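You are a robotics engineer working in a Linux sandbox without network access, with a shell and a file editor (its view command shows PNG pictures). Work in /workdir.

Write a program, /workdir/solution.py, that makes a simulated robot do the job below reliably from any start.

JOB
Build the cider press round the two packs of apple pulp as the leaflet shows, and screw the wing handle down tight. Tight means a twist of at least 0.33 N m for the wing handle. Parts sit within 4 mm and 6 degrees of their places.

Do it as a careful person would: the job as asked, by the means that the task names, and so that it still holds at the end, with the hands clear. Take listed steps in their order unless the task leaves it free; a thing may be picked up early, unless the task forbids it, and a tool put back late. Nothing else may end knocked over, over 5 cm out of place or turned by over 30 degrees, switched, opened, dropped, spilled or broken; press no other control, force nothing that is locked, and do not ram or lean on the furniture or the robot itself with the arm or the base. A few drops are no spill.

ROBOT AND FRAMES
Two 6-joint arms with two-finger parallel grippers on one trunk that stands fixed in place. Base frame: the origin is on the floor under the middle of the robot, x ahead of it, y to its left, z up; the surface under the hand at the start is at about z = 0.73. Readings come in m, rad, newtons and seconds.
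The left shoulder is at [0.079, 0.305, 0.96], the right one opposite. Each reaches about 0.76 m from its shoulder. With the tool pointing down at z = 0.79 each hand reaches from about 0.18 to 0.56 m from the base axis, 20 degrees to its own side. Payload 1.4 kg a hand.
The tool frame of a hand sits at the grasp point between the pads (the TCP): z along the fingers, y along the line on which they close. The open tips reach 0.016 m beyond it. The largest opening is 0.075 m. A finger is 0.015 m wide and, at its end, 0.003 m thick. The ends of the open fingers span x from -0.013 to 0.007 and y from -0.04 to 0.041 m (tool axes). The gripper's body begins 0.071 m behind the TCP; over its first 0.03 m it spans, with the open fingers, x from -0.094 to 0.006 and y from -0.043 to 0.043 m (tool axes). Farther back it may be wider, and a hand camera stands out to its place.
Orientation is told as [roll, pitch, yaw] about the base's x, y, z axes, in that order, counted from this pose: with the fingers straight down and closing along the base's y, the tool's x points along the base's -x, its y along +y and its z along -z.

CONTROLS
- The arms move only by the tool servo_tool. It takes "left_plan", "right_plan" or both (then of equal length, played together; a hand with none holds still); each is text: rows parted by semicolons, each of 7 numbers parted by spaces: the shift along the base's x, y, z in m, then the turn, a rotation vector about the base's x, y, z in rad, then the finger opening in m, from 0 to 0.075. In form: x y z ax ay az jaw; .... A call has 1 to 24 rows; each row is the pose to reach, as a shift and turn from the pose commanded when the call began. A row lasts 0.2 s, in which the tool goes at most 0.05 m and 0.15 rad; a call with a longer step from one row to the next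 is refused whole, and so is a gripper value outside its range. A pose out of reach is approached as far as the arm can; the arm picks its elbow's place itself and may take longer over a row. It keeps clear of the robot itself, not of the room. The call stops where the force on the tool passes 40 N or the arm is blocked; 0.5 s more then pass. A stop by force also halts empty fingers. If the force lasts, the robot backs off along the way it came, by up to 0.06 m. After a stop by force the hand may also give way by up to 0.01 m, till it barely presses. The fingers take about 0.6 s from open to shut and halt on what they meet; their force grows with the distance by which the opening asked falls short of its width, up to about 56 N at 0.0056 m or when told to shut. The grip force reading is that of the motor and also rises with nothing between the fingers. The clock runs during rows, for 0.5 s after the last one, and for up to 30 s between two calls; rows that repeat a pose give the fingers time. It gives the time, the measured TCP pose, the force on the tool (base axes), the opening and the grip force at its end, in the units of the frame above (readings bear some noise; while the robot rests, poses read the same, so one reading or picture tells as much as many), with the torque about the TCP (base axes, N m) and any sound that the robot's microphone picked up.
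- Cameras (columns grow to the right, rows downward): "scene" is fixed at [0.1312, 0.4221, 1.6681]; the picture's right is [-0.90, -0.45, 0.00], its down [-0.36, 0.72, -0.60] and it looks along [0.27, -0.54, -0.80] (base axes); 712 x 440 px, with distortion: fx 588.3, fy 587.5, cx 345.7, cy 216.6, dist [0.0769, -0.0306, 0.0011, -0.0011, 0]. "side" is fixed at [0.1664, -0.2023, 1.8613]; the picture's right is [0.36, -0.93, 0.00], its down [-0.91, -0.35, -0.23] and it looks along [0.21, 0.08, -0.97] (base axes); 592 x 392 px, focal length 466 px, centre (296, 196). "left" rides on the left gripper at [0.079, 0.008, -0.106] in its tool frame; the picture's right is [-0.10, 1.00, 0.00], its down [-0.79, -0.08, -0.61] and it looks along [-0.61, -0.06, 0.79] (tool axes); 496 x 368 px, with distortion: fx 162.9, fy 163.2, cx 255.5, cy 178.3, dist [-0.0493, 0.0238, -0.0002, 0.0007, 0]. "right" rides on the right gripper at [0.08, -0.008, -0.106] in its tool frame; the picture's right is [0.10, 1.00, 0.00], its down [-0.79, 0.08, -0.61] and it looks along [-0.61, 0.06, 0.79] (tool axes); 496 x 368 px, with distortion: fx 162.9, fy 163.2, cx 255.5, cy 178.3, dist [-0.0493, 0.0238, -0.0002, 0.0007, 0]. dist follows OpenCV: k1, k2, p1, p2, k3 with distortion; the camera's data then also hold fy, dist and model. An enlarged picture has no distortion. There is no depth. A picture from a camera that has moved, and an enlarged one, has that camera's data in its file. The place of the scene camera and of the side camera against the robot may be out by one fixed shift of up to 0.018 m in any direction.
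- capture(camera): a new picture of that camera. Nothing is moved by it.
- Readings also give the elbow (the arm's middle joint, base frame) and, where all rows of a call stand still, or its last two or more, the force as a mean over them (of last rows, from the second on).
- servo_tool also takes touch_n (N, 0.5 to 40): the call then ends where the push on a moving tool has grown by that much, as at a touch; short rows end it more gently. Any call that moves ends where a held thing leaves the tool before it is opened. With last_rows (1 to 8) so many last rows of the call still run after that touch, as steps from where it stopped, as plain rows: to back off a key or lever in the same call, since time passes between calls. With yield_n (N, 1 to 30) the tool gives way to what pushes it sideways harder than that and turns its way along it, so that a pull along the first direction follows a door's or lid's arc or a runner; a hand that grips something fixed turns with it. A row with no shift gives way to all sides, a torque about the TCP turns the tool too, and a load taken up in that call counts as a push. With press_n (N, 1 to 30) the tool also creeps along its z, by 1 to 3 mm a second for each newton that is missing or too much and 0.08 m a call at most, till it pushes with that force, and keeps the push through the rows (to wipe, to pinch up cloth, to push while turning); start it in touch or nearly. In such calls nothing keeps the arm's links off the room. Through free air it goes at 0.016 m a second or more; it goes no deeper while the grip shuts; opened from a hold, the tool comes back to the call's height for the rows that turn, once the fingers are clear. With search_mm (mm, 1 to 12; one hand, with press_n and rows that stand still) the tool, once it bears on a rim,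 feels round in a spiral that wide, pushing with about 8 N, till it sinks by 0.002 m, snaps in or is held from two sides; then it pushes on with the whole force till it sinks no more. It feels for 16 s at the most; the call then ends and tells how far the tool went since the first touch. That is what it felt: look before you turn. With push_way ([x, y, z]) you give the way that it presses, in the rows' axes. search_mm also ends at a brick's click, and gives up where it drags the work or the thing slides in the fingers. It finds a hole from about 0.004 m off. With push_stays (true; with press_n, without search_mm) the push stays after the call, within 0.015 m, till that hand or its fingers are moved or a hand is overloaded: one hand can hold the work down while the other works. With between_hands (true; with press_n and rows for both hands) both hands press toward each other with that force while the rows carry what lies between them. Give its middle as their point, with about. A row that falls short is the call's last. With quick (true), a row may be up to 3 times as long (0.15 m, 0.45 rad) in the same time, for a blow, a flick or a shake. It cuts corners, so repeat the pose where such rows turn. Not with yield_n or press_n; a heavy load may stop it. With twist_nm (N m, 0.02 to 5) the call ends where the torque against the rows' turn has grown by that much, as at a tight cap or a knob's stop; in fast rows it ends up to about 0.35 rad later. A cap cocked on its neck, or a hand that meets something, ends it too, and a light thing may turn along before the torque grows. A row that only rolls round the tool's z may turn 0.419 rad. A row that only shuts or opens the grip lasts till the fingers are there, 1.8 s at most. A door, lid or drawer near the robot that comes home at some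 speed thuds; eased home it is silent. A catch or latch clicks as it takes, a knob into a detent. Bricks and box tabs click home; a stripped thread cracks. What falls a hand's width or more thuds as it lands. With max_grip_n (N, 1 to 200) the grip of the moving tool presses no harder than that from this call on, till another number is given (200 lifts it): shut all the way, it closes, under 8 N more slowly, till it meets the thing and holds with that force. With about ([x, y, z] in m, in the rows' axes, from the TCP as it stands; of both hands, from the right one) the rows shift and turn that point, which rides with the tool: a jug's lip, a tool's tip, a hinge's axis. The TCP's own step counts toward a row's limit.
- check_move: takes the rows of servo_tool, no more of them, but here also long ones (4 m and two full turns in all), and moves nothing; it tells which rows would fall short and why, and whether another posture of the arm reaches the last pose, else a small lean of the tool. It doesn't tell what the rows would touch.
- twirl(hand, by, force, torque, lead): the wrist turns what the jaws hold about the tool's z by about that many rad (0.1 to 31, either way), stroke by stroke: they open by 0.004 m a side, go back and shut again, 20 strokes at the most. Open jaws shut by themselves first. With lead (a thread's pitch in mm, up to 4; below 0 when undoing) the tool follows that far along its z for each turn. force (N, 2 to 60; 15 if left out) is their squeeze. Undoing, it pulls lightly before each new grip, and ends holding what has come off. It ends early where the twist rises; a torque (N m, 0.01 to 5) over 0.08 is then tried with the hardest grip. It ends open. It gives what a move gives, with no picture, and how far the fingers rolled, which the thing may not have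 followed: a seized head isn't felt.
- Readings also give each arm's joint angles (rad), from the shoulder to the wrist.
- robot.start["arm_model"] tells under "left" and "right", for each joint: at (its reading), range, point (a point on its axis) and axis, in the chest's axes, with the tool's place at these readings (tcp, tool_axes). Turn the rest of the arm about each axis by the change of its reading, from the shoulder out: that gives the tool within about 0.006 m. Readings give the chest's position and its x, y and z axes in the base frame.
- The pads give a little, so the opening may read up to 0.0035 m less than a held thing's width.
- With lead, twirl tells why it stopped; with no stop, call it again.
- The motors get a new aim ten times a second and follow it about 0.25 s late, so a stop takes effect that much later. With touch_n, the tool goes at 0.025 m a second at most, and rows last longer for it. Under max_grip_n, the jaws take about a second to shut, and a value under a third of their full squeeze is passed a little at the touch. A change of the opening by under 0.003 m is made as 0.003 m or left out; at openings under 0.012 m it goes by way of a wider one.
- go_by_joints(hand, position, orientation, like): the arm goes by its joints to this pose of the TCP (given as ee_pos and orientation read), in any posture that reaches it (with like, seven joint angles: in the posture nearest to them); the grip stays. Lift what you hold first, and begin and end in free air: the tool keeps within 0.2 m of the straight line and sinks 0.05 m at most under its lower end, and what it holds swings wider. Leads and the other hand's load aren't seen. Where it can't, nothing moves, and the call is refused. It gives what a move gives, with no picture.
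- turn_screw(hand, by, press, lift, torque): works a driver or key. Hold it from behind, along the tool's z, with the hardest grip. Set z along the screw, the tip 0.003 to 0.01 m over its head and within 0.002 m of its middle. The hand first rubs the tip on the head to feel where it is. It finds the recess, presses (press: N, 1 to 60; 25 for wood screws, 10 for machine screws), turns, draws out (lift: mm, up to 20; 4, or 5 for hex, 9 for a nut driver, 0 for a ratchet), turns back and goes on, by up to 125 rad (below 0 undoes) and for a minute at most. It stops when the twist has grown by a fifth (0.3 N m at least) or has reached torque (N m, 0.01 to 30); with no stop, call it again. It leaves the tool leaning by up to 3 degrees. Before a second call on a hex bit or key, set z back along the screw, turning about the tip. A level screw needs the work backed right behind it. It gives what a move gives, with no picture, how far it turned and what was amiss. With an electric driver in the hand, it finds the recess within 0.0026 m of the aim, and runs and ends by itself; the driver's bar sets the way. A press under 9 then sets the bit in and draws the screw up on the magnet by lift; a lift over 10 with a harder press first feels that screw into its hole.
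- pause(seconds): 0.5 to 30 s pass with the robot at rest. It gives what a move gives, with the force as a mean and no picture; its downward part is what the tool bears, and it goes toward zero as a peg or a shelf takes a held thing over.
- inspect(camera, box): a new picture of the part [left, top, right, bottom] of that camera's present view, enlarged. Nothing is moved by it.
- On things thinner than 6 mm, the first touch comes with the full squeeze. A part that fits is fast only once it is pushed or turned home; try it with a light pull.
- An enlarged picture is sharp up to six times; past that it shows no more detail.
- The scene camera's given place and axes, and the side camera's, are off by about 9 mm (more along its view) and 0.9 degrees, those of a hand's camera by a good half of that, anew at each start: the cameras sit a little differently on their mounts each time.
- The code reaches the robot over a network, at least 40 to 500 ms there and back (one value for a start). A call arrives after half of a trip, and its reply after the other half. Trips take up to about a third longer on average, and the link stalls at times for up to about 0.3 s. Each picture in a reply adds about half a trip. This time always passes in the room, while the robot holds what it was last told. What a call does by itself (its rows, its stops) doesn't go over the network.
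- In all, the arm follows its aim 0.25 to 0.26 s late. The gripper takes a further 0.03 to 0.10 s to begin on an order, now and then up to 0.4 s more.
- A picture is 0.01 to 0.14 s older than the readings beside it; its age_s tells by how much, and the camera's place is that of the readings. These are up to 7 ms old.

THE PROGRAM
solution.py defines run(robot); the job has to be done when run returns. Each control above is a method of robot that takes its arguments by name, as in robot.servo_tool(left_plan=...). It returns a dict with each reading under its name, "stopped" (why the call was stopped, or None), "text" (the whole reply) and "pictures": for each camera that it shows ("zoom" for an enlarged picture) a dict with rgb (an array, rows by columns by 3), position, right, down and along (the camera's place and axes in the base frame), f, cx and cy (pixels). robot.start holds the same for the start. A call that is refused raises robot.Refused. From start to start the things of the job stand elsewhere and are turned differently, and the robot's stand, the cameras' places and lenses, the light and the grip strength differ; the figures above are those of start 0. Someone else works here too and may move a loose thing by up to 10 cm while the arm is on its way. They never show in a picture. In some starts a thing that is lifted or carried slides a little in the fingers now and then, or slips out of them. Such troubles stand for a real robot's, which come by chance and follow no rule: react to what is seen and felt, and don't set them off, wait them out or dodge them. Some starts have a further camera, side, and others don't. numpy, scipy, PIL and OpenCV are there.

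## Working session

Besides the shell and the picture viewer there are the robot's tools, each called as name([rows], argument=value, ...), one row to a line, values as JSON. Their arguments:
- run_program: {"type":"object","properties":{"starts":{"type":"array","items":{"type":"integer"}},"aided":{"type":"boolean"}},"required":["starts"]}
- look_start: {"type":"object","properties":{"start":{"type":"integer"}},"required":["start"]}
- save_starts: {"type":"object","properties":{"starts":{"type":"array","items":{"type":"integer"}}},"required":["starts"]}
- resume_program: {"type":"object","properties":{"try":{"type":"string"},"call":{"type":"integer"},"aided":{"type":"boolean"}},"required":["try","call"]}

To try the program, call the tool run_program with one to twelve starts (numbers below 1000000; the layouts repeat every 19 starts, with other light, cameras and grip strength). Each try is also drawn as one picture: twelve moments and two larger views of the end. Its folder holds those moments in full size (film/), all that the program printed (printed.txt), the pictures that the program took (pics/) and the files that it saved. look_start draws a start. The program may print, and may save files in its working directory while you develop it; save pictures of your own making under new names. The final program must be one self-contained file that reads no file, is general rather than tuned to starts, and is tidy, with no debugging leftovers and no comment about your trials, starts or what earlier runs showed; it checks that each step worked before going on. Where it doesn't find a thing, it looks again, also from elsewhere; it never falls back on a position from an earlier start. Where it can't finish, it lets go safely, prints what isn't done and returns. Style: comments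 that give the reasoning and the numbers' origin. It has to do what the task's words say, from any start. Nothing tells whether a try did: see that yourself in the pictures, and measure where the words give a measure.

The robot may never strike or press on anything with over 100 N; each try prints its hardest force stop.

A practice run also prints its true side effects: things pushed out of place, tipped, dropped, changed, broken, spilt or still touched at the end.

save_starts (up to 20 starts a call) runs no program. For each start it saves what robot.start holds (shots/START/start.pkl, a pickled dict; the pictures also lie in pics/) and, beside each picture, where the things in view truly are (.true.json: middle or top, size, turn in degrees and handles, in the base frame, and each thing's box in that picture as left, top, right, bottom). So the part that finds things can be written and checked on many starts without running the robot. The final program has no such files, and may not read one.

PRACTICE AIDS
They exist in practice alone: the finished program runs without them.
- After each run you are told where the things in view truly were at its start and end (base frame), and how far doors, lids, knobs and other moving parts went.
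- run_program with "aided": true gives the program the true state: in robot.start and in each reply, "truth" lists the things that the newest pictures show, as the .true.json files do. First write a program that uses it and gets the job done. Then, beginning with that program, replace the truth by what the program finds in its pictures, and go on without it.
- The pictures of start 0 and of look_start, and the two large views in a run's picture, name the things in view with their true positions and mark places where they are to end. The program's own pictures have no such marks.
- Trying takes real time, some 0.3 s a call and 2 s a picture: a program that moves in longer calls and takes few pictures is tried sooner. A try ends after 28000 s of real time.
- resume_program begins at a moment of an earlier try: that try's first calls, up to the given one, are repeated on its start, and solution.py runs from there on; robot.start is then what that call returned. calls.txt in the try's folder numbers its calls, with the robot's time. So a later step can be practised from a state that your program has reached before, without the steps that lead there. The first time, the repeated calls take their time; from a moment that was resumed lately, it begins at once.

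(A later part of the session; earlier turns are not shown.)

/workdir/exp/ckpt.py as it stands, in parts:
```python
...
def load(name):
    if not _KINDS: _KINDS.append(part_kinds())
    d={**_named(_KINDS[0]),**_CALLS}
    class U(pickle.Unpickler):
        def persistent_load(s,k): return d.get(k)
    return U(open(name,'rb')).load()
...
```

```bash
cd /workdir && python3 /tmp/tr1.py 060_start103 060_start87 060_start85 | cut -c1-130
```

```text
== 060_start103
56 PLAN pack 0 right w34 z74: [ 0.35 -0.03] e59 o22 d0 c0.5 > [ 0.54 -0.23] e60 o22 d1 c0.3 SEAT  1s
86       true pack +1 [-1.5 -2.5  1. ] yaw +0 tilt 2 servo_tool
87       true pack +1 [1.1 1.2 4. ] yaw +0 tilt 1 servo_tool
89       true pack +1 [1.1 1.2 2. ] yaw +0 tilt 1 servo_tool
90       true pack +1 [-0.1  0.4  1. ] yaw +0 tilt 1 servo_tool
91       true pack +1 [0.1 1.4 1. ] yaw +0 tilt 1 servo_tool
92       true pack +1 [-0.1  0.4  0. ] yaw +0 tilt 1 servo_tool
93       true pack +1 [-0.2 -0.6  0. ] yaw +0 tilt 0 servo_tool
96 PLAN pack 180 left w37 z84: [0.37 0.1 ] e37 o22 d0 c0.0 > [ 0.48 -0.18] e37 o12 d1 c1.1 SEAT  3s
96 SEATED pack [-0.9 -0.9 -0.2] [ 0.31  0.41 -0.24] t 219.8
128       true pack -1 [-0.8 -0.1 11. ] yaw +1 tilt 1 servo_tool
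129       true pack -1 [-1.8  0.   4. ] yaw +1 tilt 1 servo_tool
130       true pack -1 [-1.6  1.   2. ] yaw +1 tilt 1 servo_tool
131       true pack -1 [-0.8 -0.1  0. ] yaw +1 tilt 1 servo_tool
132       true pack -1 [-1.8  0.   0. ] yaw +1 tilt 0 servo_tool
136 SEATED pack [-1.1  0.  -0.2] [ 0.04 -0.47  0.44] t 281.5
498 PLAN plate 0 right w59 z33: [ 0.44 -0.44] e66 o15 d0 c0.0 > [ 0.54 -0.2 ] e67 o15 d12 c0.9 SEAT  1s
498 SEATED hoop [-2.3  0.3  0.3] [ 0.23 -0.1   0.27] t 913.1
523       true plate +1 [-1.3  1.4 11. ] yaw +1 tilt 0 servo_tool
525       true plate +1 [-1.3  1.4  0. ] yaw +1 tilt 0 servo_tool
528 PLAN plate 180 right w15 z33: [ 0.46 -0.57] e89 o22 d0 c0.4 > [ 0.48 -0.19] e89 o22 d7 c1.4 SEAT  2s
528 SEATED plate [-1.4  1.1 -0.5] [-0.28 -0.31  0.18] t 962.8
552       true plate -1 [-0.2 -0.4  6. ] yaw +1 tilt 1 servo_tool
553       true plate -1 [-0.2 -0.4  4. ] yaw +1 tilt 1 servo_tool
554       true plate -1 [-0.2 -0.4  0. ] yaw +0 tilt 0 servo_tool
557 SEATED plate [ 0.4 -0.3 -0.2] [-0.1  -0.12  0.09] t 1012.6
586 SEATED block [-0.6  0.7 -0.4] [-0.   -0.01  0.53] t 1058.7
637 SEATED collar [-1.2  0.6 -0.1] [-0.22 -0.33  0.09] t 1168.9
660       true pack +1 [-1.2 -0.5  0. ] yaw +0 tilt 0 servo_tool
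661       true pack +1 [-0.2 -0.6  0. ] yaw +0 tilt 0 servo_tool
671 SEATED wing [-0.5 -0.3 -0.3] [ 0.36 -0.13 26.34] t 1238.3
714       true plate -1 [-0.   0.6  0. ] yaw +0 tilt 0 servo_tool
718       true plate +1 [-1.5  0.4  0. ] yaw +0 tilt 0 servo_tool
724 WING push right [ 0.4   0.08 -0.91] [-0.27 -0.94 -0.2 ] point [-13.3   4.4   7.4] dir [-0.34  0.94]
739       true plate -1 [-0.2 -0.4  0. ] yaw +0 tilt 0 servo_tool
== 060_start87
57 PLAN pack 0 left w37 z84: [0.35 0.19] e37 o22 d0 c0.4 > [0.57 0.  ] e37 o22 d1 c0.5 SEAT  1s
88       true pack +1 [ 0.8 -0.8 11. ] yaw -1 tilt 1 servo_tool
89       true pack +1 [ 0.8 -0.8  4. ] yaw -1 tilt 1 servo_tool
90       true pack +1 [ 1.8 -0.9  2. ] yaw -1 tilt 1 servo_tool
91       true pack +1 [ 0.8 -0.8  0. ] yaw -1 tilt 1 servo_tool
92       true pack +1 [ 1.8 -0.9  0. ] yaw -1 tilt 0 servo_tool
95 PLAN pack 180 left w38 z84: [0.34 0.34] e37 o22 d0 c0.7 > [ 0.51 -0.01] e37 o22 d1 c2.9 SEAT  13s
95 SEATED pack [ 0.8 -0.4 -0.2] [-0.13  0.58 -0.12] t 171.2
121       true pack -1 [ 2.9 -2.6 11. ] yaw +4 tilt 1 servo_tool
123       true pack -1 [-0.6  0.9  5. ] yaw +3 tilt 1 servo_tool
124       true pack -1 [ 1.1 -1.4  1. ] yaw +4 tilt 1 servo_tool
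125       true pack -1 [0.4 0.7 4. ] yaw +3 tilt 1 servo_tool
126       true pack -1 [ 1.2 -0.4  1. ] yaw +3 tilt 1 servo_tool
127       true pack -1 [ 1.1 -1.4  0. ] yaw +3 tilt 0 servo_tool
131 SEATED pack [ 1.4 -1.1 -0.2] [-0.1  -0.58  3.7 ] t 230.0
497 PLAN plate 0 right w59 z33: [ 0.45 -0.23] e35 o15 d0 c0.0 > [ 0.57 -0.03] e37 o15 d12 c0.7 SEAT  2s
497 SEATED hoop [2.1 0.6 0.3] [-0.29 -0.06  0.11] t 802.9
535       true plate +1 [-1.7 -1.6  9. ] yaw +0 tilt 2 servo_tool
536       true plate +1 [-0.7 -1.7  0. ] yaw -1 tilt 0 servo_tool
539 PLAN plate 180 right w15 z33: [ 0.46 -0.33] e67 o22 d0 c0.0 > [ 0.52 -0.05] e67 o12 d7 c1.2 SEAT  3s
539 SEATED plate [-1.3 -0.1 -0.4] [ 0.11 -0.26 -0.48] t 863.5
562       true plate -1 [-0.9  1.7  9. ] yaw +0 tilt 1 servo_tool
563       true plate -1 [-0.9  1.7  5. ] yaw +0 tilt 1 servo_tool
565       true plate -1 [-0.9  1.7  0. ] yaw +0 tilt 0 servo_tool
568 SEATED plate [-0.7  1.8 -0.5] [-0.16  0.45  0.03] t 914.7
599 SEATED block [-0.   0.8 -0.5] [-0.76  0.57 -0.22] t 959.4
631 SEATED collar [ 0.7  0.4 -0.4] [-0.33 -0.11 -0.1 ] t 1005.9
656       true pack +1 [ 0.8 -0.8  0. ] yaw -1 tilt 0 servo_tool
656       true plate +1 [-1.7 -1.6  0. ] yaw -1 tilt 0 servo_tool
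656       true plate -1 [-0.8  2.7  0. ] yaw +0 tilt 0 servo_tool
665 SEATED wing [ 0.1  0.1 -0.7] [ 0.04 -0.43 61.63] t 1070.8
721       true plate +1 [-0.7 -1.7  0. ] yaw -1 tilt 0 servo_tool
722       true plate -1 [-1.8  2.9  0. ] yaw +0 tilt 0 servo_tool
733       true pack +1 [ 1.8 -0.9  0. ] yaw -1 tilt 0 servo_tool
733       true pack -1 [ 1.2 -0.4  0. ] yaw +3 tilt 0 servo_tool
738       true plate +1 [-0.9 -2.7  0. ] yaw -1 tilt 0 servo_tool
743 WING push right [ 0.46  0.26 -0.85] [ 0.05 -0.96 -0.26] point [-13.3   4.4   7.4] dir [-0.8   0.61]
748       true plate +1 [-0.7 -1.7  0. ] yaw -1 tilt 0 servo_tool
749       true plate +1 [-0.9 -2.7  0. ] yaw -1 tilt 0 servo_tool
761       true pack -1 [ 1.1 -1.4  0. ] yaw +3 tilt 0 servo_tool
== 060_start85
56 PLAN pack 0 left w37 z84: [0.39 0.35] e75 o22 d0 c0.0 > [0.54 0.13] e75 o22 d1 c0.2 SEAT  3s
84       true pack +1 [0.5 0.1 5. ] yaw -1 tilt 0 servo_tool
85       true pack +1 [-0.5  0.1  1. ] yaw -1 tilt 0 servo_tool
86       true pack +1 [-0.5  0.1  0. ] yaw +0 tilt 0 servo_tool
90 PLAN pack 180 left w37 z84: [0.36 0.51] e89 o22 d0 c0.0 > [0.49 0.09] e89 o12 d5 c0.9 SEAT  2s
90 SEATED pack [-0.6 -0.5  0.3] [ 0.01  0.11 -0.05] t 157.9
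117 PLAN pack 180 left w37 z84: [0.39 0.48] e89 o22 d0 c0.0 > [0.49 0.09] e89 o12 d5 c0.9 SEAT  2s
146       true pack -1 [ 0.1 -0.2 11. ] yaw +0 tilt 1 servo_tool
147       true pack -1 [ 1.2 -1.1  4. ] yaw +0 tilt 1 servo_tool
148       true pack -1 [1.1 0.9 0. ] yaw +0 tilt 0 servo_tool
152 SEATED pack [1.6 0.4 0. ] [ 0.08 -0.19 -0.23] t 260.6
470 PLAN plate 0 left w59 z33: [ 0.44 -0.13] e35 o15 d0 c0.0 > [0.54 0.11] e37 o15 d12 c0.7 SEAT  2s
470 SEATED hoop [-1.2  1.   0.3] [-0.25  0.11 -0.05] t 720.4
498       true plate +1 [-2.1  4.1 10. ] yaw +0 tilt 1 servo_tool
501       true plate +1 [-2.1  4.1  0. ] yaw +0 tilt 0 servo_tool
504 NOT SEATED plate [-1.5  3.8 -0.5] [ 0.08 -0.03  0.25] t 771.4
504 PLAN plate 0 left w59 z39: [0.54 0.11] e22 o15 d0 c0.3 > [0.54 0.11] e22 o15 d1 c0.2 SEAT  3s
512       true plate +1 [-2.1  5.1  1. ] yaw +0 tilt 0 servo_tool
525       true plate +1 [ 2.2 -0.7  6. ] yaw +0 tilt 1 servo_tool
526       true plate +1 [ 2.2 -0.7  4. ] yaw +0 tilt 1 servo_tool
527       true plate +1 [-0.9  0.1  1. ] yaw +0 tilt 0 servo_tool
528       true plate +1 [0.1 0.2 2. ] yaw +0 tilt 0 servo_tool
529       true plate +1 [-0.9  0.1  1. ] yaw +0 tilt 0 servo_tool
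530       true plate +1 [-0.9  0.1  0. ] yaw +0 tilt 0 servo_tool
533 SEATED plate [-0.1  0.2 -0.4] [-0.12 -0.11  0.11] t 810.5
568 PLAN plate 180 right w15 z33: [ 0.41 -0.26] e37 o22 d0 c0.0 > [0.49 0.09] e37 o12 d4 c0.6 SEAT  2s
592       true plate -1 [3.4 7.1 5. ] yaw -1 tilt 3 servo_tool
593       true plate -1 [-1.3  0.8  7. ] yaw +0 tilt 0 servo_tool
595       true plate -1 [-1.3  0.8  6. ] yaw +0 tilt 0 servo_tool
596       true plate -1 [0.5 3.9 1. ] yaw +0 tilt 1 servo_tool
597       true plate -1 [-1.3 -0.2  3. ] yaw +0 tilt 1 servo_tool
598       true plate -1 [-1.3  0.8  3. ] yaw +0 tilt 1 servo_tool
599       true plate -1 [-1.3  0.8  0. ] yaw +0 tilt 0 servo_tool
602 SEATED plate [-1.2  1.3 -0.3] [-0.46  0.46  0.  ] t 919.0
664 SEATED block [-0.8  0.  -0.3] [ 0.52 -0.33 -0.18] t 1007.4
724 SEATED collar [-0.5 -0.4 -0.1] [0.19 0.07 0.07] t 1115.7
762 SEATED wing [ 0.1 -0.3 -0.6] [ 0.24 -0.5  14.8 ] t 1179.5
799       true plate +1 [0.1 0.2 0. ] yaw +0 tilt 0 servo_tool
820 WING push left [ 0.49 -0.2  -0.85] [-0.72 -0.64 -0.26] point [-13.3   4.4   7.4] dir [0. 1.]
832       true pack +1 [-0.4 -0.9  0. ] yaw -1 tilt 0 servo_tool
832       true pack -1 [1.  1.9 0. ] yaw +0 tilt 0 servo_tool
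832       true plate +1 [ 0.2 -0.8  0. ] yaw +0 tilt 0 servo_tool
832       true plate -1 [-1.4  1.8  0. ] yaw -1 tilt 0 servo_tool
```

```bash
cd /workdir && ls runs/059_start99 && ls runs/059_start99/pics | wc -l && grep -c . runs/059_start99/calls.txt && cat runs/059_start99/printed.txt && sed -n 1,5p runs/059_start99/calls.txt | cut -c1-200 && ls runs/059_start99/pics | tail -8; cat /tmp/chk.py | head -40
```

```text
calls.txt
film
film.png
pics
printed.txt
solution.py
648
1035
The press is built and the wing handle is tight.
1 3.8 s servo_tool
2 3.9 s inspect
3 9.6 s servo_tool
4 9.7 s inspect
5 9.8 s capture
983_zoom.json
983_zoom.png
984_zoom.json
984_zoom.png
985_zoom.json
985_zoom.png
986_zoom.json
986_zoom.png
import numpy as np
# start: pan(x,y,turn); staves; packs; plates; hoop; block; collar   (mm, degrees; from the run's reply)
D={
95:"519 -228 -84|477 -256 -62,561 -280 -151,514 -285 163,585 -198 118,590 -244 -107,502 -173 -152,472 -209 -107,549 -168 163|505 -228 95,560 -225 -85|559 -224 -84,502 -228 95|529 -226 -84|532 -228 -86|531 -227 0",
96:"422 -7 -80|486 29 -57,383 -38 -58,401 47 33,374 9 -103,495 -18 -102,421 -65 168,468 -56 -147,448 56 168|408 -11 99,463 0 -80|462 0 -80,405 -11 100|435 -5 -80|436 -5 -82|435 -5 0",
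97:"496 -132 -95|450 -151 -72,527 -191 -162,454 -104 -117,489 -74 18,563 -160 -117,536 -78 -27,480 -187 -27,567 -114 -72|480 -129 85,538 -136 -95|537 -135 -95,478 -131 84|507 -134 -95|509 -134 -96|508 -133 0",
98:"466 42 -83|538 27 -106,532 74 -61,425 14 119,495 103 164,449 97 -151,462 -15 164,419 61 74,509 -10 -151|506 48 -87,451 41 97|508 47 -84,450 39 96|478 46 97|478 43 -85|478 43 0",
99:"524 25 -83|590 56 120,596 10 -106,483 -4 -61,567 -27 -151,553 85 164,507 79 -151,478 42 74,520 -33 165|565 30 -84,510 21 97|567 25 -83,509 21 97|537 25 -82|536 25 -84|537 25 0",
100:"462 -6 -102|423 26 -124,525 -43 -124,439 -60 146,462 52 11,534 4 101,508 43 -34,413 -20 -79,485 -69 -169|447 -2 76,502 -11 -102|501 -14 -102,446 -3 78|472 -8 -100|474 -9 -103|474 -9 0",
101:"535 204 -91|491 228 -114,490 181 -69,572 260 156,603 178 -114,525 261 -160,605 225 111,569 146 -158,522 147 156|520 204 88,575 204 -91|575 202 -92,517 204 88|546 202 -91|546 203 -93|548 203 0",
102:"461 147 -83|420 118 119,414 165 -106,443 202 -151,490 207 164,503 95 -151,533 132 -106,527 178 119,457 89 164|502 154 -84,445 141 97|501 153 -84,443 143 96|472 149 -83|474 148 -85|474 148 0",
103:"503 -207 -82|575 -220 -104,463 -236 121,501 -264 166,530 -145 166,547 -258 -149,568 -173 -59,456 -190 -104,484 -152 -149|487 -206 99,543 -202 -83|543 -202 -82,486 -209 98|514 -205 -82|515 -205 -83|516 -205 0",
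104:"506 110 -93|463 136 -116,576 129 -71,498 167 -161,545 164 -26,491 54 154,574 82 -116,460 89 109,538 51 -161|491 111 86,546 108 -94|546 106 -94,489 110 86|518 108 -93|518 108 -96|518 108 0"}
e=lambda a:np.exp(1j*np.radians(a)); w=lambda a,p:abs((a+p/2)%p-p/2)
for s,t in D.items():
    G=[np.array([r.split() for r in g.split(',')],float) for g in t.split('|')]
    x,y,a=G[0][0]; a+=90; sp=x+1j*y+12.3*e(a); out=[]
    for name,g,places in zip('stave pack plate hoop block collar'.split(),G[1:],([(61.6,a+22.5+45*k) for k in range(8)],[(28.2,a),(28.2,a+180)],[(29.6,a),(29.6,a+180)],[(0,a)],[(0,a)],[(0,a)])):
        P=np.array([sp+r*e(b) for r,b in places]); d=abs((g[:,0]+1j*g[:,1])[:,None]-P); k=d.argmin(1); assert len(set(k))==len(places)
        turn=max(w(g[i,2]+90-places[j][1],360 if name in('pack','plate') else 180) for i,j in enumerate(k))*(name!='collar')
        out.append('%s %.1fmm %.0f°'%(name,d.min(1).max(),turn))
    print(s,' | '.join(out))
```

```bash
cd /workdir && sed -n 1,75p src/e_parts.py && cat src/i_cell.py
```

```text
# --------------------------------------------------------------------- parts
# All sizes are in metres and come from fitting these outlines to close pictures
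# of the parts. Each part's frame has z up as it is fitted in the press, with its
# origin in the bottom face; round parts, packs and plates have it on their axis.
TABLE_Z, BOARD = 0.73, 0.008
SLOT_R, SLOT_TOP, PAN_FLOOR, SPINDLE_TOP, RAIL_H = 0.0616, 0.047, 0.030, 0.2155, 0.0223
STAVE = np.array([0.011, 0.042, 0.115])
PACK_R, PACK_FLAT, PACK_H = 0.0482, 0.0082, 0.094
HOOP_LIP, HOOP_H, PLATE_H, BLOCK_H, COLLAR_H, WING_H = 0.015, 0.0173, 0.037, 0.024, 0.014, 0.030
PITCH = 0.003    # of the spindle's thread, which is right-handed
WEIGHTS = {"pack": 2.7, "stave": 0.4, "hoop": 1.8, "plate": 0.5, "block": 0.6, "collar": 1.1, "wing": 2.4}    # N
GROOVES = (np.arange(4) - 1.5) * 0.055 + 0.0325
RACK_PLACES = [(x, y, BOARD) for x in GROOVES for y in (-0.045, 0.045)]


def pan_shape():
    """The spindle is the z axis, the spout points along -x and the rib runs along y."""
    s = Shape(0.003)
    s.arc(0.1006, 0.0447, 1, -1, 0.001)
    s.cylinder(0.107, 0.0275, 0.0447, 0.001, hollow=slab(PAN_FLOOR, 1, 0.1006))
    s.cylinder(0.0059, PAN_FLOOR, SPINDLE_TOP - 0.004, edges="v")
    s.cylinder(0.0042, SPINDLE_TOP - 0.004, SPINDLE_TOP, edges="t")
    for k in range(8):
        a = (k + 0.5) * math.pi / 4
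        slot = s.walls(oblong(0.0563, 0.067, -0.0211, 0.0211, a), PAN_FLOOR, SLOT_TOP + 1e-5, 0.0006, -1, "t")
        s.prism(oblong(0.0526, 0.072, -0.0246, 0.0246, a), PAN_FLOOR, SLOT_TOP, 0.0006, "t", slot)
    for a in (0, math.pi):
        s.prism(oblong(-0.0044, 0.0044, 0.007, 0.052, a), PAN_FLOOR, 0.0405, 0.0008, "t")
    gutter = s.walls(oblong(-0.14, -0.1, -0.012, 0.012), 0.026, 0.04, 0.0008, -1, "")
    s.prism(oblong(-0.1317, -0.1, -0.0157, 0.0157), 0.022, 0.038, 0.0008, "tbv", gutter)
    for k in range(4):
        a = (k + 0.5) * math.pi / 2
        s.cylinder(0.0135, 0, 0.029, 0, "b", centre=(0.0993 * math.cos(a), 0.0993 * math.sin(a)))
    return s.done()


def box_shape(x0, x1, y0, y1, z0, z1, bevel=0.0, step=0.002):
    s = Shape(step)
    s.prism(oblong(x0, x1, y0, y1), z0, z1, bevel)
    return s.done()


def stave_shape():
    """Both ends are chamfered all round."""
    s, (thick, wide, tall) = Shape(), STAVE * [0.5, 0.5, 1]
    rings = ((0.0016, 0), (0, 0.0032), (0, tall - 0.0032), (0.0016, tall))
    s.loft([np.c_[oblong(cut - thick, thick - cut, cut - wide, wide - cut), [z] * 4] for cut, z in rings], crease=0.3)
    return s.done()


def pack_shape():
    s = Shape(0.003)
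    rings = ((0.0025, 0), (0, 0.008), (0, PACK_H - 0.008), (0.0025, PACK_H))
    s.loft([bow(PACK_R - inset, PACK_FLAT + inset, z, 10) for inset, z in rings])
    return s.done()


def hoop_shape():
    """A skirt that goes round the staves, a lip that rests on them, and two tabs."""
    s = Shape(0.003)
    s.arc(0.0762, 0, -1)
    s.arc(0.0736, HOOP_H, 1)
    s.cylinder(0.0759, 0, HOOP_H, 0.002, "v", slab(-1, 1, 0.0715))
    s.cylinder(0.0736, HOOP_LIP, HOOP_H, 0, "", s.bore(0.0548, HOOP_LIP, HOOP_H, 0.0003))
    for a in (0, math.pi):
        s.prism(oblong(-0.0157, 0.0157, 0.0632, 0.0675, a), HOOP_H, 0.0412, 0.0012)
    return s.done()


def plate_shape():
    s = Shape()
    s.loft([bow(0.0514, 0.0077, z, 12) for z in (0, 0.013)], 0.0003)
    s.prism(oblong(0.0203, 0.036, -0.0299, 0.0299), 0.013, PLATE_H, 0.001)
    return s.done()

# ------------------------------------------------------------- the workplace
class Thing(Frame):
    def __init__(self, belief, kind, parent, local, spread):
        super().__init__(belief, parent, local, spread)
        self.kind, self.fitted = kind, False

    @property
    def shape(self):
        return self.kind.shape

    @property
    def name(self):
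        return self.kind.name

    @property
    def middle(self):
        return apply(self.T, self.shape.middle)


class Cell:
    """The robot, its cameras and the things before it, as far as they are known."""

    def __init__(self, robot):
        self.robot, self.belief, self.kinds = robot, Belief(), part_kinds()
        self.arms = {hand: Arm(robot, self.belief, hand) for hand in SIDE}
        self.cameras = {name: Camera(self.belief, name, picture, self.arms.get(name))
                        for name, picture in robot.start["pictures"].items()}
        self.things, self.pan = [], None
        self.jams = []    # the places at which a shoved part has stuck
        # The table, and the plate and post of the robot's own stand.
        self.fixtures = [(box_shape(0.17, 1.2, -1.2, 1.2, 0.6, TABLE_Z, step=0.5), np.eye(4)),
                         (box_shape(-0.2, 0.168, -0.428, 0.428, 0.8, 0.883, step=0.02), np.eye(4)),
                         (box_shape(-0.17, -0.07, -0.05, 0.05, 0.875, 1.7, step=0.03), np.eye(4))]

    def add(self, kind, parent, local, spread):
        self.things.append(Thing(self.belief, self.kinds[kind], parent, local, spread))
        return self.things[-1]

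    def forget(self, thing):
        if thing in self.things:
            self.things.remove(thing)
            self.belief.retire(thing)

    @contextlib.contextmanager
    def keeping_over(self, pts):
        """For the while, have the hands keep out of the box round the points; it reaches far down, so that the way out is upward."""
        self.fixtures.append((box_shape(*np.c_[pts.min(0) - 0.5 * UP, pts.max(0)].ravel(), step=0.1), np.eye(4)))
        try:
            yield
        finally:
            del self.fixtures[-1]

    def other(self, arm):
        return next(a for a in self.arms.values() if a is not arm)

    def boards(self):
        return [t for t in self.things if t.name in ("board", "rack", "full rack")]

    def rack(self):
        return next(t for t in self.things if t.name == "rack")

    def front(self):
        """The table begins at about this x: 50 to 70 mm before the boards."""
        return min((apply(t.T, t.shape.corners)[:, 0].min() for t in self.boards()), default=0.24) - 0.06

    def screens(self, camera, but=None):
        """All that may hide something from a camera or in a shot, in its frame."""
        bodies = [(t.shape, t.T) for t in self.things if t is not but and not isinstance(t.parent, Arm)]
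        bodies += camera.robot_then if isinstance(camera, Shot) else self.robot_before(camera)
        to_camera = inv(camera.T)
        return [(shape, to_camera @ T) for shape, T, *owner in bodies + self.fixtures[1:3] if owner != [but]]

    def robot_before(self, camera):
        """The arms and what they hold, but for the camera's own housing."""
        bodies = [(arm.held.shape, arm.held.T, arm.held) for arm in self.arms.values() if arm.held]
        for arm in self.arms.values():
            bodies += [body for body in arm.bodies() if not (arm is camera.parent and body[0] is STALK)]
        return bodies

    def hidden(self, camera, pts):
        """Which of the points the arms hide from a camera, or hid in a shot."""
        rays = pts - camera.T[:3, 3]
        ranges = np.linalg.norm(rays, axis=1)
        bodies = camera.robot_then if isinstance(camera, Shot) else self.robot_before(camera)
        depths = [shape.depth(apply(inv(T), camera.T[:3, 3]), rays / ranges[:, None] @ T[:3, :3]) for shape, T, *_ in bodies]
        return np.min(depths, 0) < ranges

    def shoot(self, camera, pts=None):
        """Take a picture, enlarged round the points if there are any; None if they are out of view."""
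        if pts is None:
            reply = self.robot.capture(camera=camera.name)
        elif box := camera.box_round(pts):
            reply = self.robot.inspect(camera=camera.name, box=box)
        else:
            return None
        return Shot(camera, next(iter(reply["pictures"].values())), self.robot_before(camera))

    def try_fit(self, shot, thing):
        """Fit a thing to a shot; None if too little of it would be in view."""
        X, screens = inv(shot.T) @ thing.T, self.screens(shot, thing)
        outline = Outline(shot.view, thing.shape, X, screens)
        if outline.share.sum() < 3:
            return None
        prior = self.belief.spread(thing, shot) + np.diag(spread6(0.3, 0.1) ** 2)
        fit = match(shot.view, outline, X, prior, thing.kind.rough)
        if np.abs(apply(fit.pose, thing.shape.corners) - apply(X, thing.shape.corners)).max() > 0.006:
            # So far from where it was expected, other edges of it are in view.
            outline = Outline(shot.view, thing.shape, fit.pose, screens)
            if outline.share.sum() >= 3:
                fit = Fit(shot.view, outline, X, prior, thing.kind.rough, twist_of(inv(X) @ fit.pose), [3, 2, 1])
        fit.good = fit.quality > (0.5 if thing.name == "pan" else 0.4) and fit.surprise < 40
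        return fit

    def track(self, shot, thing):
        """Fit a thing to a shot, and take the result in if it is good."""
        fit = self.try_fit(shot, thing)
        if fit and fit.good:
            self.belief.fuse(thing, shot, fit.pose, fit.info, fit.pull)
        return fit

    def reconcile(self, thing, shots):
        """Track a thing in all the shots, beginning with the one whose fit the others bear out best; returns the fits."""
        def fits(order):
            return [fit for shot in order if (fit := self.track(shot, thing))]

        def merit(order):
            with self.belief.trial():
                return sum(fit.merit for fit in fits(order))

        return fits(max((shots[k:] + shots[:k] for k in range(len(shots))), key=merit, default=[]))

    @contextlib.contextmanager
    def all_views(self, pts, marks):
        """Shots of the points from every camera, each with the `marks` tracked in it."""
        shots = [shot for camera in self.cameras.values() if (shot := self.shoot(camera, pts))]
        for shot, mark in itertools.product(shots, marks):
            self.track(shot, mark)
        yield shots
        for shot in shots:
            self.belief.retire(shot)

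    def choose_turn(self, thing, shots, turns):
        """Turn a thing about its z by the one of `turns` (degrees) in which it suits the shots best."""
        def merit(T):
            thing.local = T
            return sum(fit.merit for shot in shots if (fit := self.try_fit(shot, thing)))

        thing.local = max([thing.local @ pose(rz(a * DEG)) for a in turns], key=merit)

    def look(self, camera, things, pts=None):
        """Take a picture round `pts` (or round the things) and track the things in turn."""
        shot = self.shoot(camera, np.vstack([apply(t.T, t.shape.points) for t in things]) if pts is None else pts)
        if shot is None:
            return {}
        fits = {thing: self.track(shot, thing) for thing in things}
        self.belief.retire(shot)
        return {thing: fit for thing, fit in fits.items() if fit}

    def measure(self, thing, base, point, enough):
        """Look from the cameras that tell most, till `point` of a thing is known against `base` to `enough` (m).

        Returns the fits of the thing.
        """
        near = apply(base.T, base.shape.points) if isinstance(base, Thing) else np.zeros((0, 3))
        near = near[np.linalg.norm(near - apply(thing.T, point), axis=1) < 0.07]
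        pts = np.vstack([apply(thing.T, thing.shape.points), near])
        things = [t for t in (base, thing) if isinstance(t, Thing)]
        cameras, fits = list(self.cameras.values()), []

        def doubt(cov):
            H = adjoint(pose(None, -point)) @ self.belief.relation(thing, base)
            spread = H @ cov @ H.T
            return math.sqrt(np.trace(spread[:3, :3]) + 0.025 ** 2 * np.trace(spread[3:, 3:]))

        def promise(camera):
            box, cov = camera.box_round(pts), self.belief.cov
            for t in things if box else ():
                X = inv(camera.T) @ t.T
                outline = Outline(camera.lens.enlarged(box), t.shape, X, self.screens(camera, t), 150)
                if outline.share.sum() >= 3:
                    H, info = self.belief.relation(t, camera), outline.promise(X, t.kind.rough)
                    PH = cov @ H.T
                    cov = cov - PH @ np.linalg.solve(np.eye(6) + info @ H @ PH, info) @ PH.T
            return doubt(cov)

        while cameras and len(fits) < 3:
            now, outlook = doubt(self.belief.cov), [promise(camera) for camera in cameras]
            # A fit to the wrong edges may pass as good, but hardly twice, and never as very good.
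            sure = sum(1 + (fit.quality > 0.55) for fit in fits if fit.good) >= 2
            if sure and (now < enough or min(outlook) > 0.88 * now):
                break
            fit = self.look(cameras.pop(int(np.argmin(outlook))), things, pts).get(thing)
            fits += [fit] if fit else []
        return fits

    def find_fingers(self, arm):
        """A hand's camera sits some millimetres off its given place: measure that on the fingers."""
        camera, jaws = self.cameras[arm.hand], finger_shape([1, -1], arm.opening)
        shot = self.shoot(camera, apply(arm.T, jaws.edges[jaws.edges[:, 14] < 2, :3]))
        self.belief.retire(shot)
        X = inv(camera.T) @ arm.T
        prior = self.belief.spread(arm, camera) + np.diag(spread6(0.3, 0.1) ** 2)
        fit = match(shot.view, Outline(shot.view, jaws, X), X, prior, 0.0004)
        if fit.quality > 0.45:
            self.belief.fuse(arm, camera, fit.pose, fit.info, fit.pull)
        return fit.quality > 0.45

    def obstacles(self, arm=None, skip=()):
        """What `arm` must keep clear of; with no arm, all that stays where it is."""
        bodies = [(t.shape, t.T) for t in self.things if t not in skip and not isinstance(t.parent, Arm)]
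        if arm:
            other = self.other(arm)
            bodies += other.bodies() + ([(other.held.shape, other.held.T)] if other.held else [])
        return bodies + self.fixtures
```

```bash
cd /workdir && cat mont.py; python3 - <<'E'
import json,glob,re,numpy as np
fs=sorted(glob.glob('runs/059_start99/pics/*_zoom.json'),key=lambda f:int(re.findall(r'(\d+)_zoom',f)[0]))
out=[]
for f in fs:
    n=int(re.findall(r'(\d+)_zoom',f)[0]); j=json.load(open(f))
    if n>700:
        p=np.array(j['position']); out.append('%d:%s'%(n,'scene' if p[2]>1.5 and p[1]>0.2 else 'side' if p[2]>1.5 else '%.2f,%.2f'%tuple(p[:2])))
print(' '.join(out))
E
```

```text
import sys, cv2, numpy as np
def mont(files, out, cols=2, scale=1.0, label=True):
    ims=[cv2.imread(f) if isinstance(f,str) else f for f in files]
    ims=[cv2.resize(i,None,fx=scale,fy=scale,interpolation=cv2.INTER_CUBIC if scale>1 else cv2.INTER_AREA) if scale!=1 else i.copy() for i in ims]
    h=max(i.shape[0] for i in ims); w=max(i.shape[1] for i in ims)
    rows=(len(ims)+cols-1)//cols
    M=np.zeros((rows*h,cols*w,3),np.uint8)
    for k,i in enumerate(ims):
        if label and isinstance(files[k],str):
            p=files[k].split('/'); cv2.putText(i,(p[1]+' ' if len(p)>2 else '')+p[-1][:-4],(3,12),0,0.45,(0,255,255),1)
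        M[(k//cols)*h:(k//cols)*h+i.shape[0],(k%cols)*w:(k%cols)*w+i.shape[1]]=i
    cv2.imwrite(out,M)
if __name__=='__main__':
    mont(sys.argv[4:],sys.argv[1],int(sys.argv[2]),float(sys.argv[3]))
705:side 709:0.47,0.22 712:0.46,0.24 725:0.09,0.47 726:0.09,0.47 727:side 728:side 730:0.11,0.19 731:0.11,0.19 734:0.29,-0.02 735:0.29,-0.02 741:0.45,0.22 742:side 744:0.45,0.24 748:0.45,0.25 751:0.54,0.18 752:side 756:0.53,0.18 757:side 769:side 770:0.51,0.21 776:0.40,-0.29 782:0.42,-0.29 786:0.44,-0.29 788:0.41,0.34 789:side 794:0.41,0.34 795:side 805:0.41,0.34 806:side 809:0.27,-0.20 812:0.30,-0.20 817:0.31,-0.20 821:0.41,0.34 822:side 829:0.41,0.34 830:side 842:side 843:0.41,0.34 846:0.44,-0.29 848:0.44,-0.30 855:0.44,-0.31 858:0.47,0.04 859:0.41,0.34 864:0.49,0.03 865:0.41,0.34 866:side 879:0.49,0.01 880:0.41,0.34 883:0.41,-0.34 888:0.43,-0.34 889:side 895:0.45,-0.34 897:0.41,0.34 898:side 902:0.41,0.34 903:side 912:side 913:0.41,0.34 915:0.30,-0.36 918:0.29,-0.36 923:0.29,-0.35 925:side 926:0.41,0.34 933:side 934:0.41,0.34 945:side 946:0.41,0.34 951:0.22,-0.12 952:side 954:0.22,-0.12 955:side 961:0.22,-0.13 964:side 965:0.40,0.01 967:side 968:0.40,0.01 981:side 982:side 983:side 984:0.40,-0.28 985:0.52,0.20 986:side 1003:side 1004:0.31,-0.26 1005:0.45,0.12 1006:side 1022:side 1023:0.31,-0.26 1024:0.45,0.11 1025:side 1034:side 1035:0.31,-0.26 1036:0.42,0.07 1037:side 1060:side 1061:0.31,-0.26 1062:0.45,0.12 1063:side 1087:side 1088:0.39,-0.06 1089:0.33,0.30 1090:side
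```

```bash
cd /workdir && P=runs/059_start99/pics; python3 mont.py /tmp/m.png 4 0.7 $P/769_zoom.png $P/795_zoom.png $P/806_zoom.png $P/830_zoom.png $P/842_zoom.png $P/866_zoom.png $P/912_zoom.png $P/945_zoom.png $P/1003_zoom.png $P/1060_zoom.png $P/1087_zoom.png $P/1090_zoom.png
```

```text
(no output)
```

View /tmp/m.png

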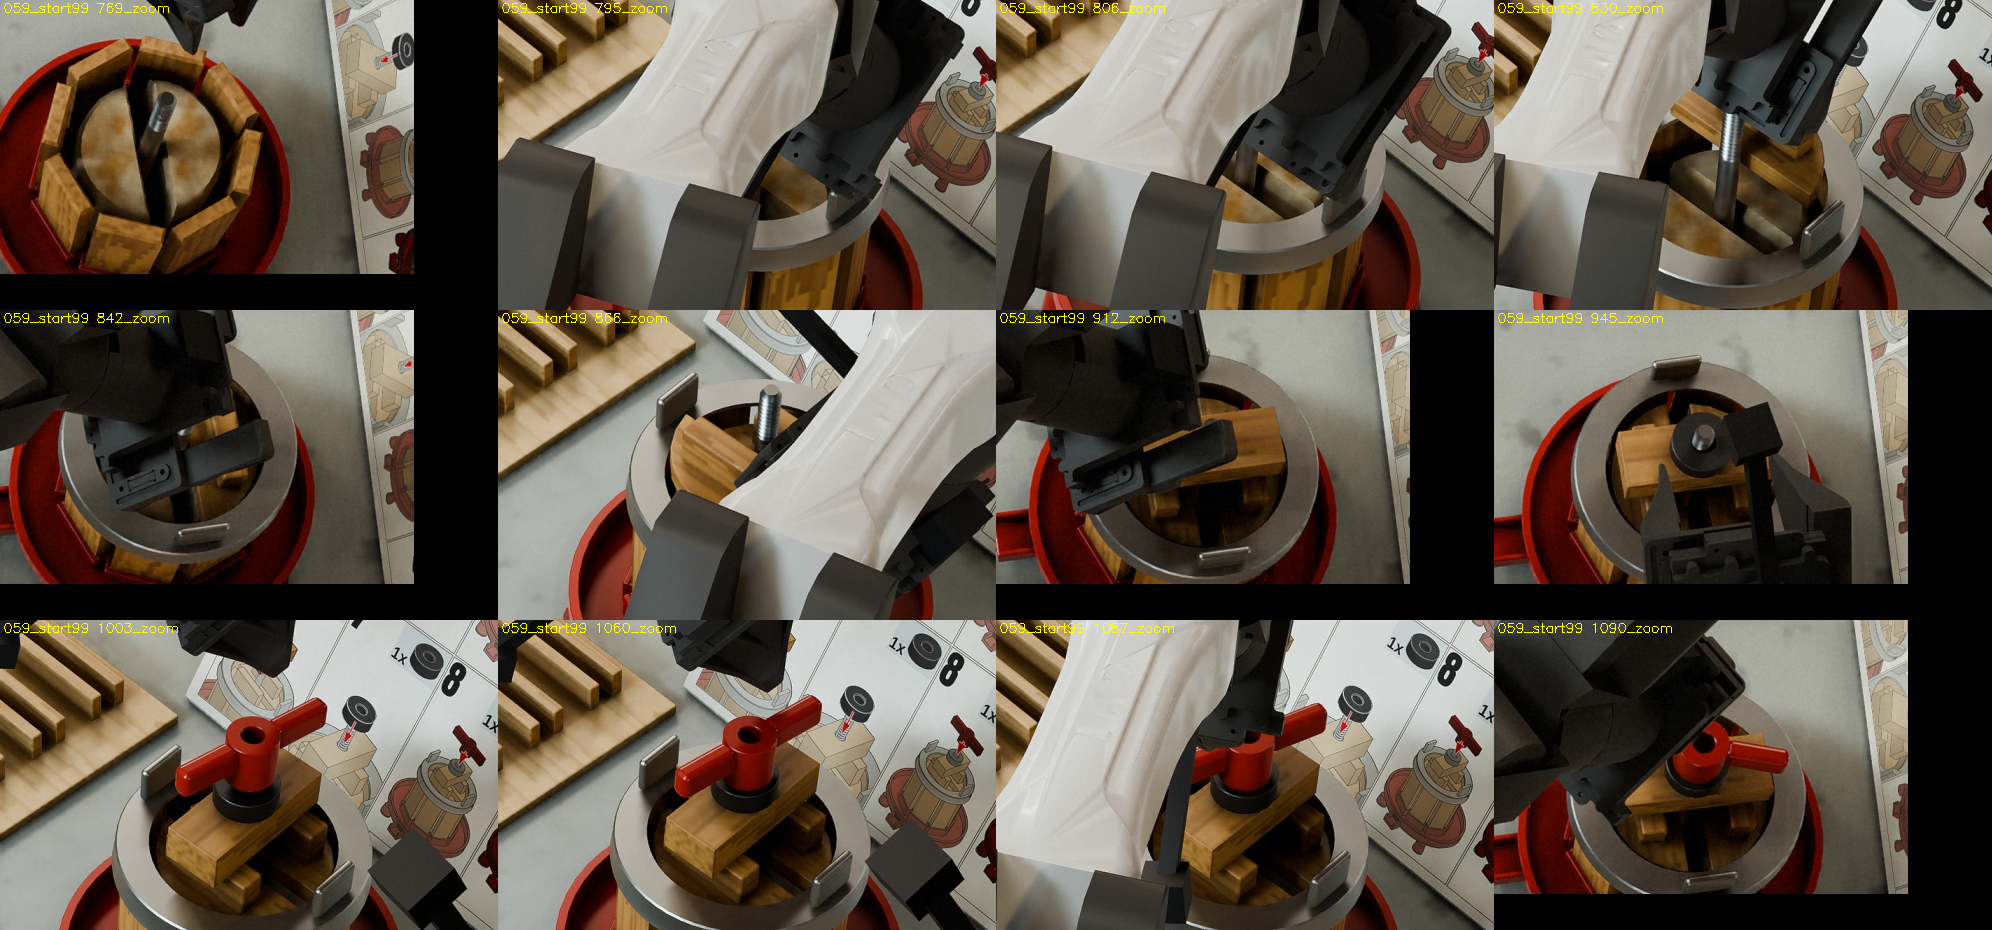

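```bash
cd /workdir && grep -n "^def \|^class " src/j_route.py src/h_sight.py src/k_find.py src/k_hunt.py && sed -n '/^def sight/,$p' src/j_route.py && cat src/f_belief.py
```

```text
src/j_route.py:5:def hazard(cell, arm, q):
src/j_route.py:15:def low_poses(arm, goal, rng, count=4000):
src/j_route.py:30:def route(cell, arm, goal, margin=0.014):
src/j_route.py:99:def travel(cell, arm, T):
src/j_route.py:108:def good_postures(arm, merit):
src/j_route.py:125:def take_posture(cell, arm, postures, shun=()):
src/j_route.py:137:def sight(camera, frames, pts):
src/j_route.py:149:def shadow(cell, frames, pts):
src/j_route.py:161:def vantage(cell, arm, pts, before):
src/j_route.py:175:def park(cell, arm, pts, shun=()):
src/h_sight.py:2:class Camera(Frame):
src/h_sight.py:25:class Shot(Frame):
src/h_sight.py:34:def softened(info, X, middle):
src/h_sight.py:41:class Outline:
src/h_sight.py:88:class Fit:
src/h_sight.py:113:def match(view, outline, X0, prior, rough):
src/k_find.py:2:def level_grid(low, high, step):
src/k_find.py:7:def patch(middle, half_x, half_y, height):
src/k_find.py:13:def laid_flat(shot, image, grid, z):
src/k_find.py:21:def redness(rgb):
src/k_find.py:27:def red_at(shot, pts):
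src/k_find.py:32:def near(shots, T):
src/k_find.py:39:def resting(shape, up):
src/k_find.py:47:class Relief:
src/k_find.py:123:def allowance(thing, shots):
src/k_find.py:132:class Scout:
src/k_hunt.py:4:def crests(colour):
src/k_hunt.py:15:def overhang(shape, T, obstacles):
src/k_hunt.py:25:class Hunt:
src/k_hunt.py:168:def find_again(scout, thing, guesses=()):
def sight(camera, frames, pts):
    """For each posture, how finely a hand's camera sees level ground at the points (0: not at all), and its places."""
    eyes = frames[:, 6] @ camera.local
    rays = pts - eyes[:, None, :3, 3]
    in_tool, ranges = rays @ frames[:, 6, :3, :3], np.linalg.norm(rays, axis=2)
    # As the camera sees them, the fingers begin 30 degrees off the tool's z.
    free = camera.lens.inside(camera.lens.project(rays @ eyes[:, :3, :3]), 8) & (-in_tool[..., 0] < 0.55 * in_tool[..., 2])
    steep = np.maximum(-rays[..., 2] / ranges, 0)
    near = max(0.18, 0.6 * norm(np.ptp(pts, axis=0)))
    return free * np.sqrt(steep * near / np.maximum(ranges, near)), eyes[:, :3, 3]


def shadow(cell, frames, pts):
    """For each posture, the share of the fixed cameras' rays to the points that the arm cuts."""
    joints = frames[..., :3, 3][:, [1, 2, 3, 5, 6]]
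    knots = np.concatenate([joints, (joints[:, 1:] + joints[:, :-1]) / 2], 1)
    cut = []
    for eye in [camera.T[:3, 3] for camera in cell.cameras.values() if camera.parent is None]:
        rays = (pts - eye) / np.linalg.norm(pts - eye, axis=1, keepdims=True)
        aside = ((knots - eye) ** 2).sum(2)[..., None] - ((knots - eye) @ rays.T) ** 2
        cut.append((aside.min(1) < 0.08 ** 2).mean(1))
    return np.mean(cut, 0)


def vantage(cell, arm, pts, before):
    """Take a hand's camera to where it sees the points well, in another way than in the postures `before`."""
    def merit(q, frames):
        seen, eyes = sight(cell.cameras[arm.hand], frames, pts)
        merits = seen.mean(1) * (seen > 0).mean(1)
        for old in [arm.q] + before[-6:]:
            eye = (arm.tool_at(old) @ cell.cameras[arm.hand].local)[:3, 3]
            merits *= 1 - np.exp(-((eyes - eye) ** 2).sum(1) / 0.16 ** 2 - ((q - old) ** 2).sum(1) / 3.0 ** 2)
        return merits

    take_posture(cell, arm, good_postures(arm, merit))
    before.append(arm.q)


def park(cell, arm, pts, shun=()):
    """Get an arm out of the way of the work at the points and of the fixed cameras, with its own camera on them."""
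    middle = pts.mean(0)

    def merit(q, frames):
        hand = frames[:, 5:, :3, 3]
        away = np.linalg.norm((hand - middle)[..., :2], axis=2).min(1)
        aside = (SIDE[arm.hand] * (hand[..., 1] - middle[1])).min(1)
        near = np.maximum(0.3 - away, 0) + np.maximum(0.25 - aside, 0)
        return sight(cell.cameras[arm.hand], frames, pts)[0].mean(1) - 2 * shadow(cell, frames, pts) - 10 * near

    take_posture(cell, arm, good_postures(arm, merit), shun)
# -------------------------------------------------------------------- belief
class Belief:
    """One Kalman filter over the errors of everything whose pose matters.

    Cameras, arms and things all enrol here. A picture tells how a thing lies
    against a camera; the filter shares the surprise out among them, so the arms
    and cameras get calibrated by the same looks that find the parts.
    """

    def __init__(self):
        self.cov = np.zeros((0, 0))
        self.members = []

    def enrol(self, member, spread):
        start = len(self.cov)
        self.cov = block_diag(self.cov, np.diag(np.square(spread)))
        self.members.append(member)
        return slice(start, len(self.cov))

    def retire(self, member):
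        keep = np.r_[:member.slot.start, member.slot.stop:len(self.cov)]
        self.cov, size = self.cov[np.ix_(keep, keep)], len(self.cov) - len(keep)
        place = self.members.index(member)
        del self.members[place]
        for later in self.members[place:]:
            later.slot = slice(later.slot.start - size, later.slot.stop - size)

    @contextlib.contextmanager
    def trial(self):
        """Whatever is taken in meanwhile is forgotten again."""
        cov, members, states = self.cov.copy(), list(self.members), [dict(vars(member)) for member in self.members]
        yield
        self.cov, self.members = cov, members
        for member, state in zip(members, states):
            vars(member).update(state)

    def relation(self, frame, other):
        """How the twist of `frame` against `other` (None: the base), in its own axes, hangs on the errors."""
        return adjoint(inv(frame.T)) @ (frame.jacobian() - (other.jacobian() if other else 0))

    def spread(self, frame, other):
        H = self.relation(frame, other)
        return H @ self.cov @ H.T

    def fuse(self, frame, other, seen, info, pull=np.zeros(6)):
        """Take in that `frame` lies at `seen` in `other`; info and pull are the fit's curvature and slope."""
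        applied = np.zeros(len(self.cov))
        for _ in range(3):
            H = self.relation(frame, other)
            miss = twist_of(inv(frame.T) @ (other.T if other else np.eye(4)) @ seen)
            PH = self.cov @ H.T
            gain = PH @ np.linalg.inv(np.eye(6) + info @ H @ PH)
            errors = gain @ (info @ (miss + H @ applied) + pull)
            for member in self.members:
                member.correct((errors - applied)[member.slot])
            applied = errors
        self.cov -= gain @ info @ PH.T
        self.cov = (self.cov + self.cov.T) / 2


class Frame:
    """A pose in a parent frame (None: the base), with an uncertain twist in its own axes."""

    def __init__(self, belief, parent, local, spread):
        self.belief, self.parent, self.local = belief, parent, local
        self.slot = belief.enrol(self, spread)

    @property
    def T(self):
        return self.parent.T @ self.local if self.parent else self.local

    def jacobian(self):
        J = self.parent.jacobian() if self.parent else np.zeros((6, len(self.belief.cov)))
        J[:, self.slot] += adjoint(self.T)
        return J

    def correct(self, errors):
        self.local = nudged(self.local, errors)

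    def attach(self, parent):
        """From now on ride with `parent`."""
        H, cov = self.belief.relation(self, parent), self.belief.cov
        self.local = inv(parent.T) @ self.T if parent else self.T
        self.parent = parent
        cov[self.slot] = H @ cov
        cov[:, self.slot] = cov @ H.T

    def relabel(self, turn):
        """Count the frame as turned in a way that leaves the thing looking the same."""
        A, cov = adjoint(inv(turn)), self.belief.cov
        self.local = self.local @ turn
        cov[self.slot] = A @ cov[self.slot]
        cov[:, self.slot] = cov[:, self.slot] @ A.T

    def loosen(self, spread, axes=None):
        """Allow for an unseen shift and turn along and about `axes` (its own if None)."""
        A = np.eye(6) if axes is None else adjoint(inv(self.T) @ axes)
        self.belief.cov[self.slot, self.slot] += A @ np.diag(np.square(spread)) @ A.T

    def reset(self, parent, local, spread, axes=None):
        """Forget what was known, and start anew."""
        self.parent, self.local = parent, local
        self.belief.cov[self.slot] = self.belief.cov[:, self.slot] = 0
        self.loosen(spread, axes)


def spread6(shift, turn):
    """Six spreads from one or three for the shift (mm) and for the turn (degrees)."""
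    return np.r_[np.ones(3) * shift / 1000, np.ones(3) * turn * DEG]
```

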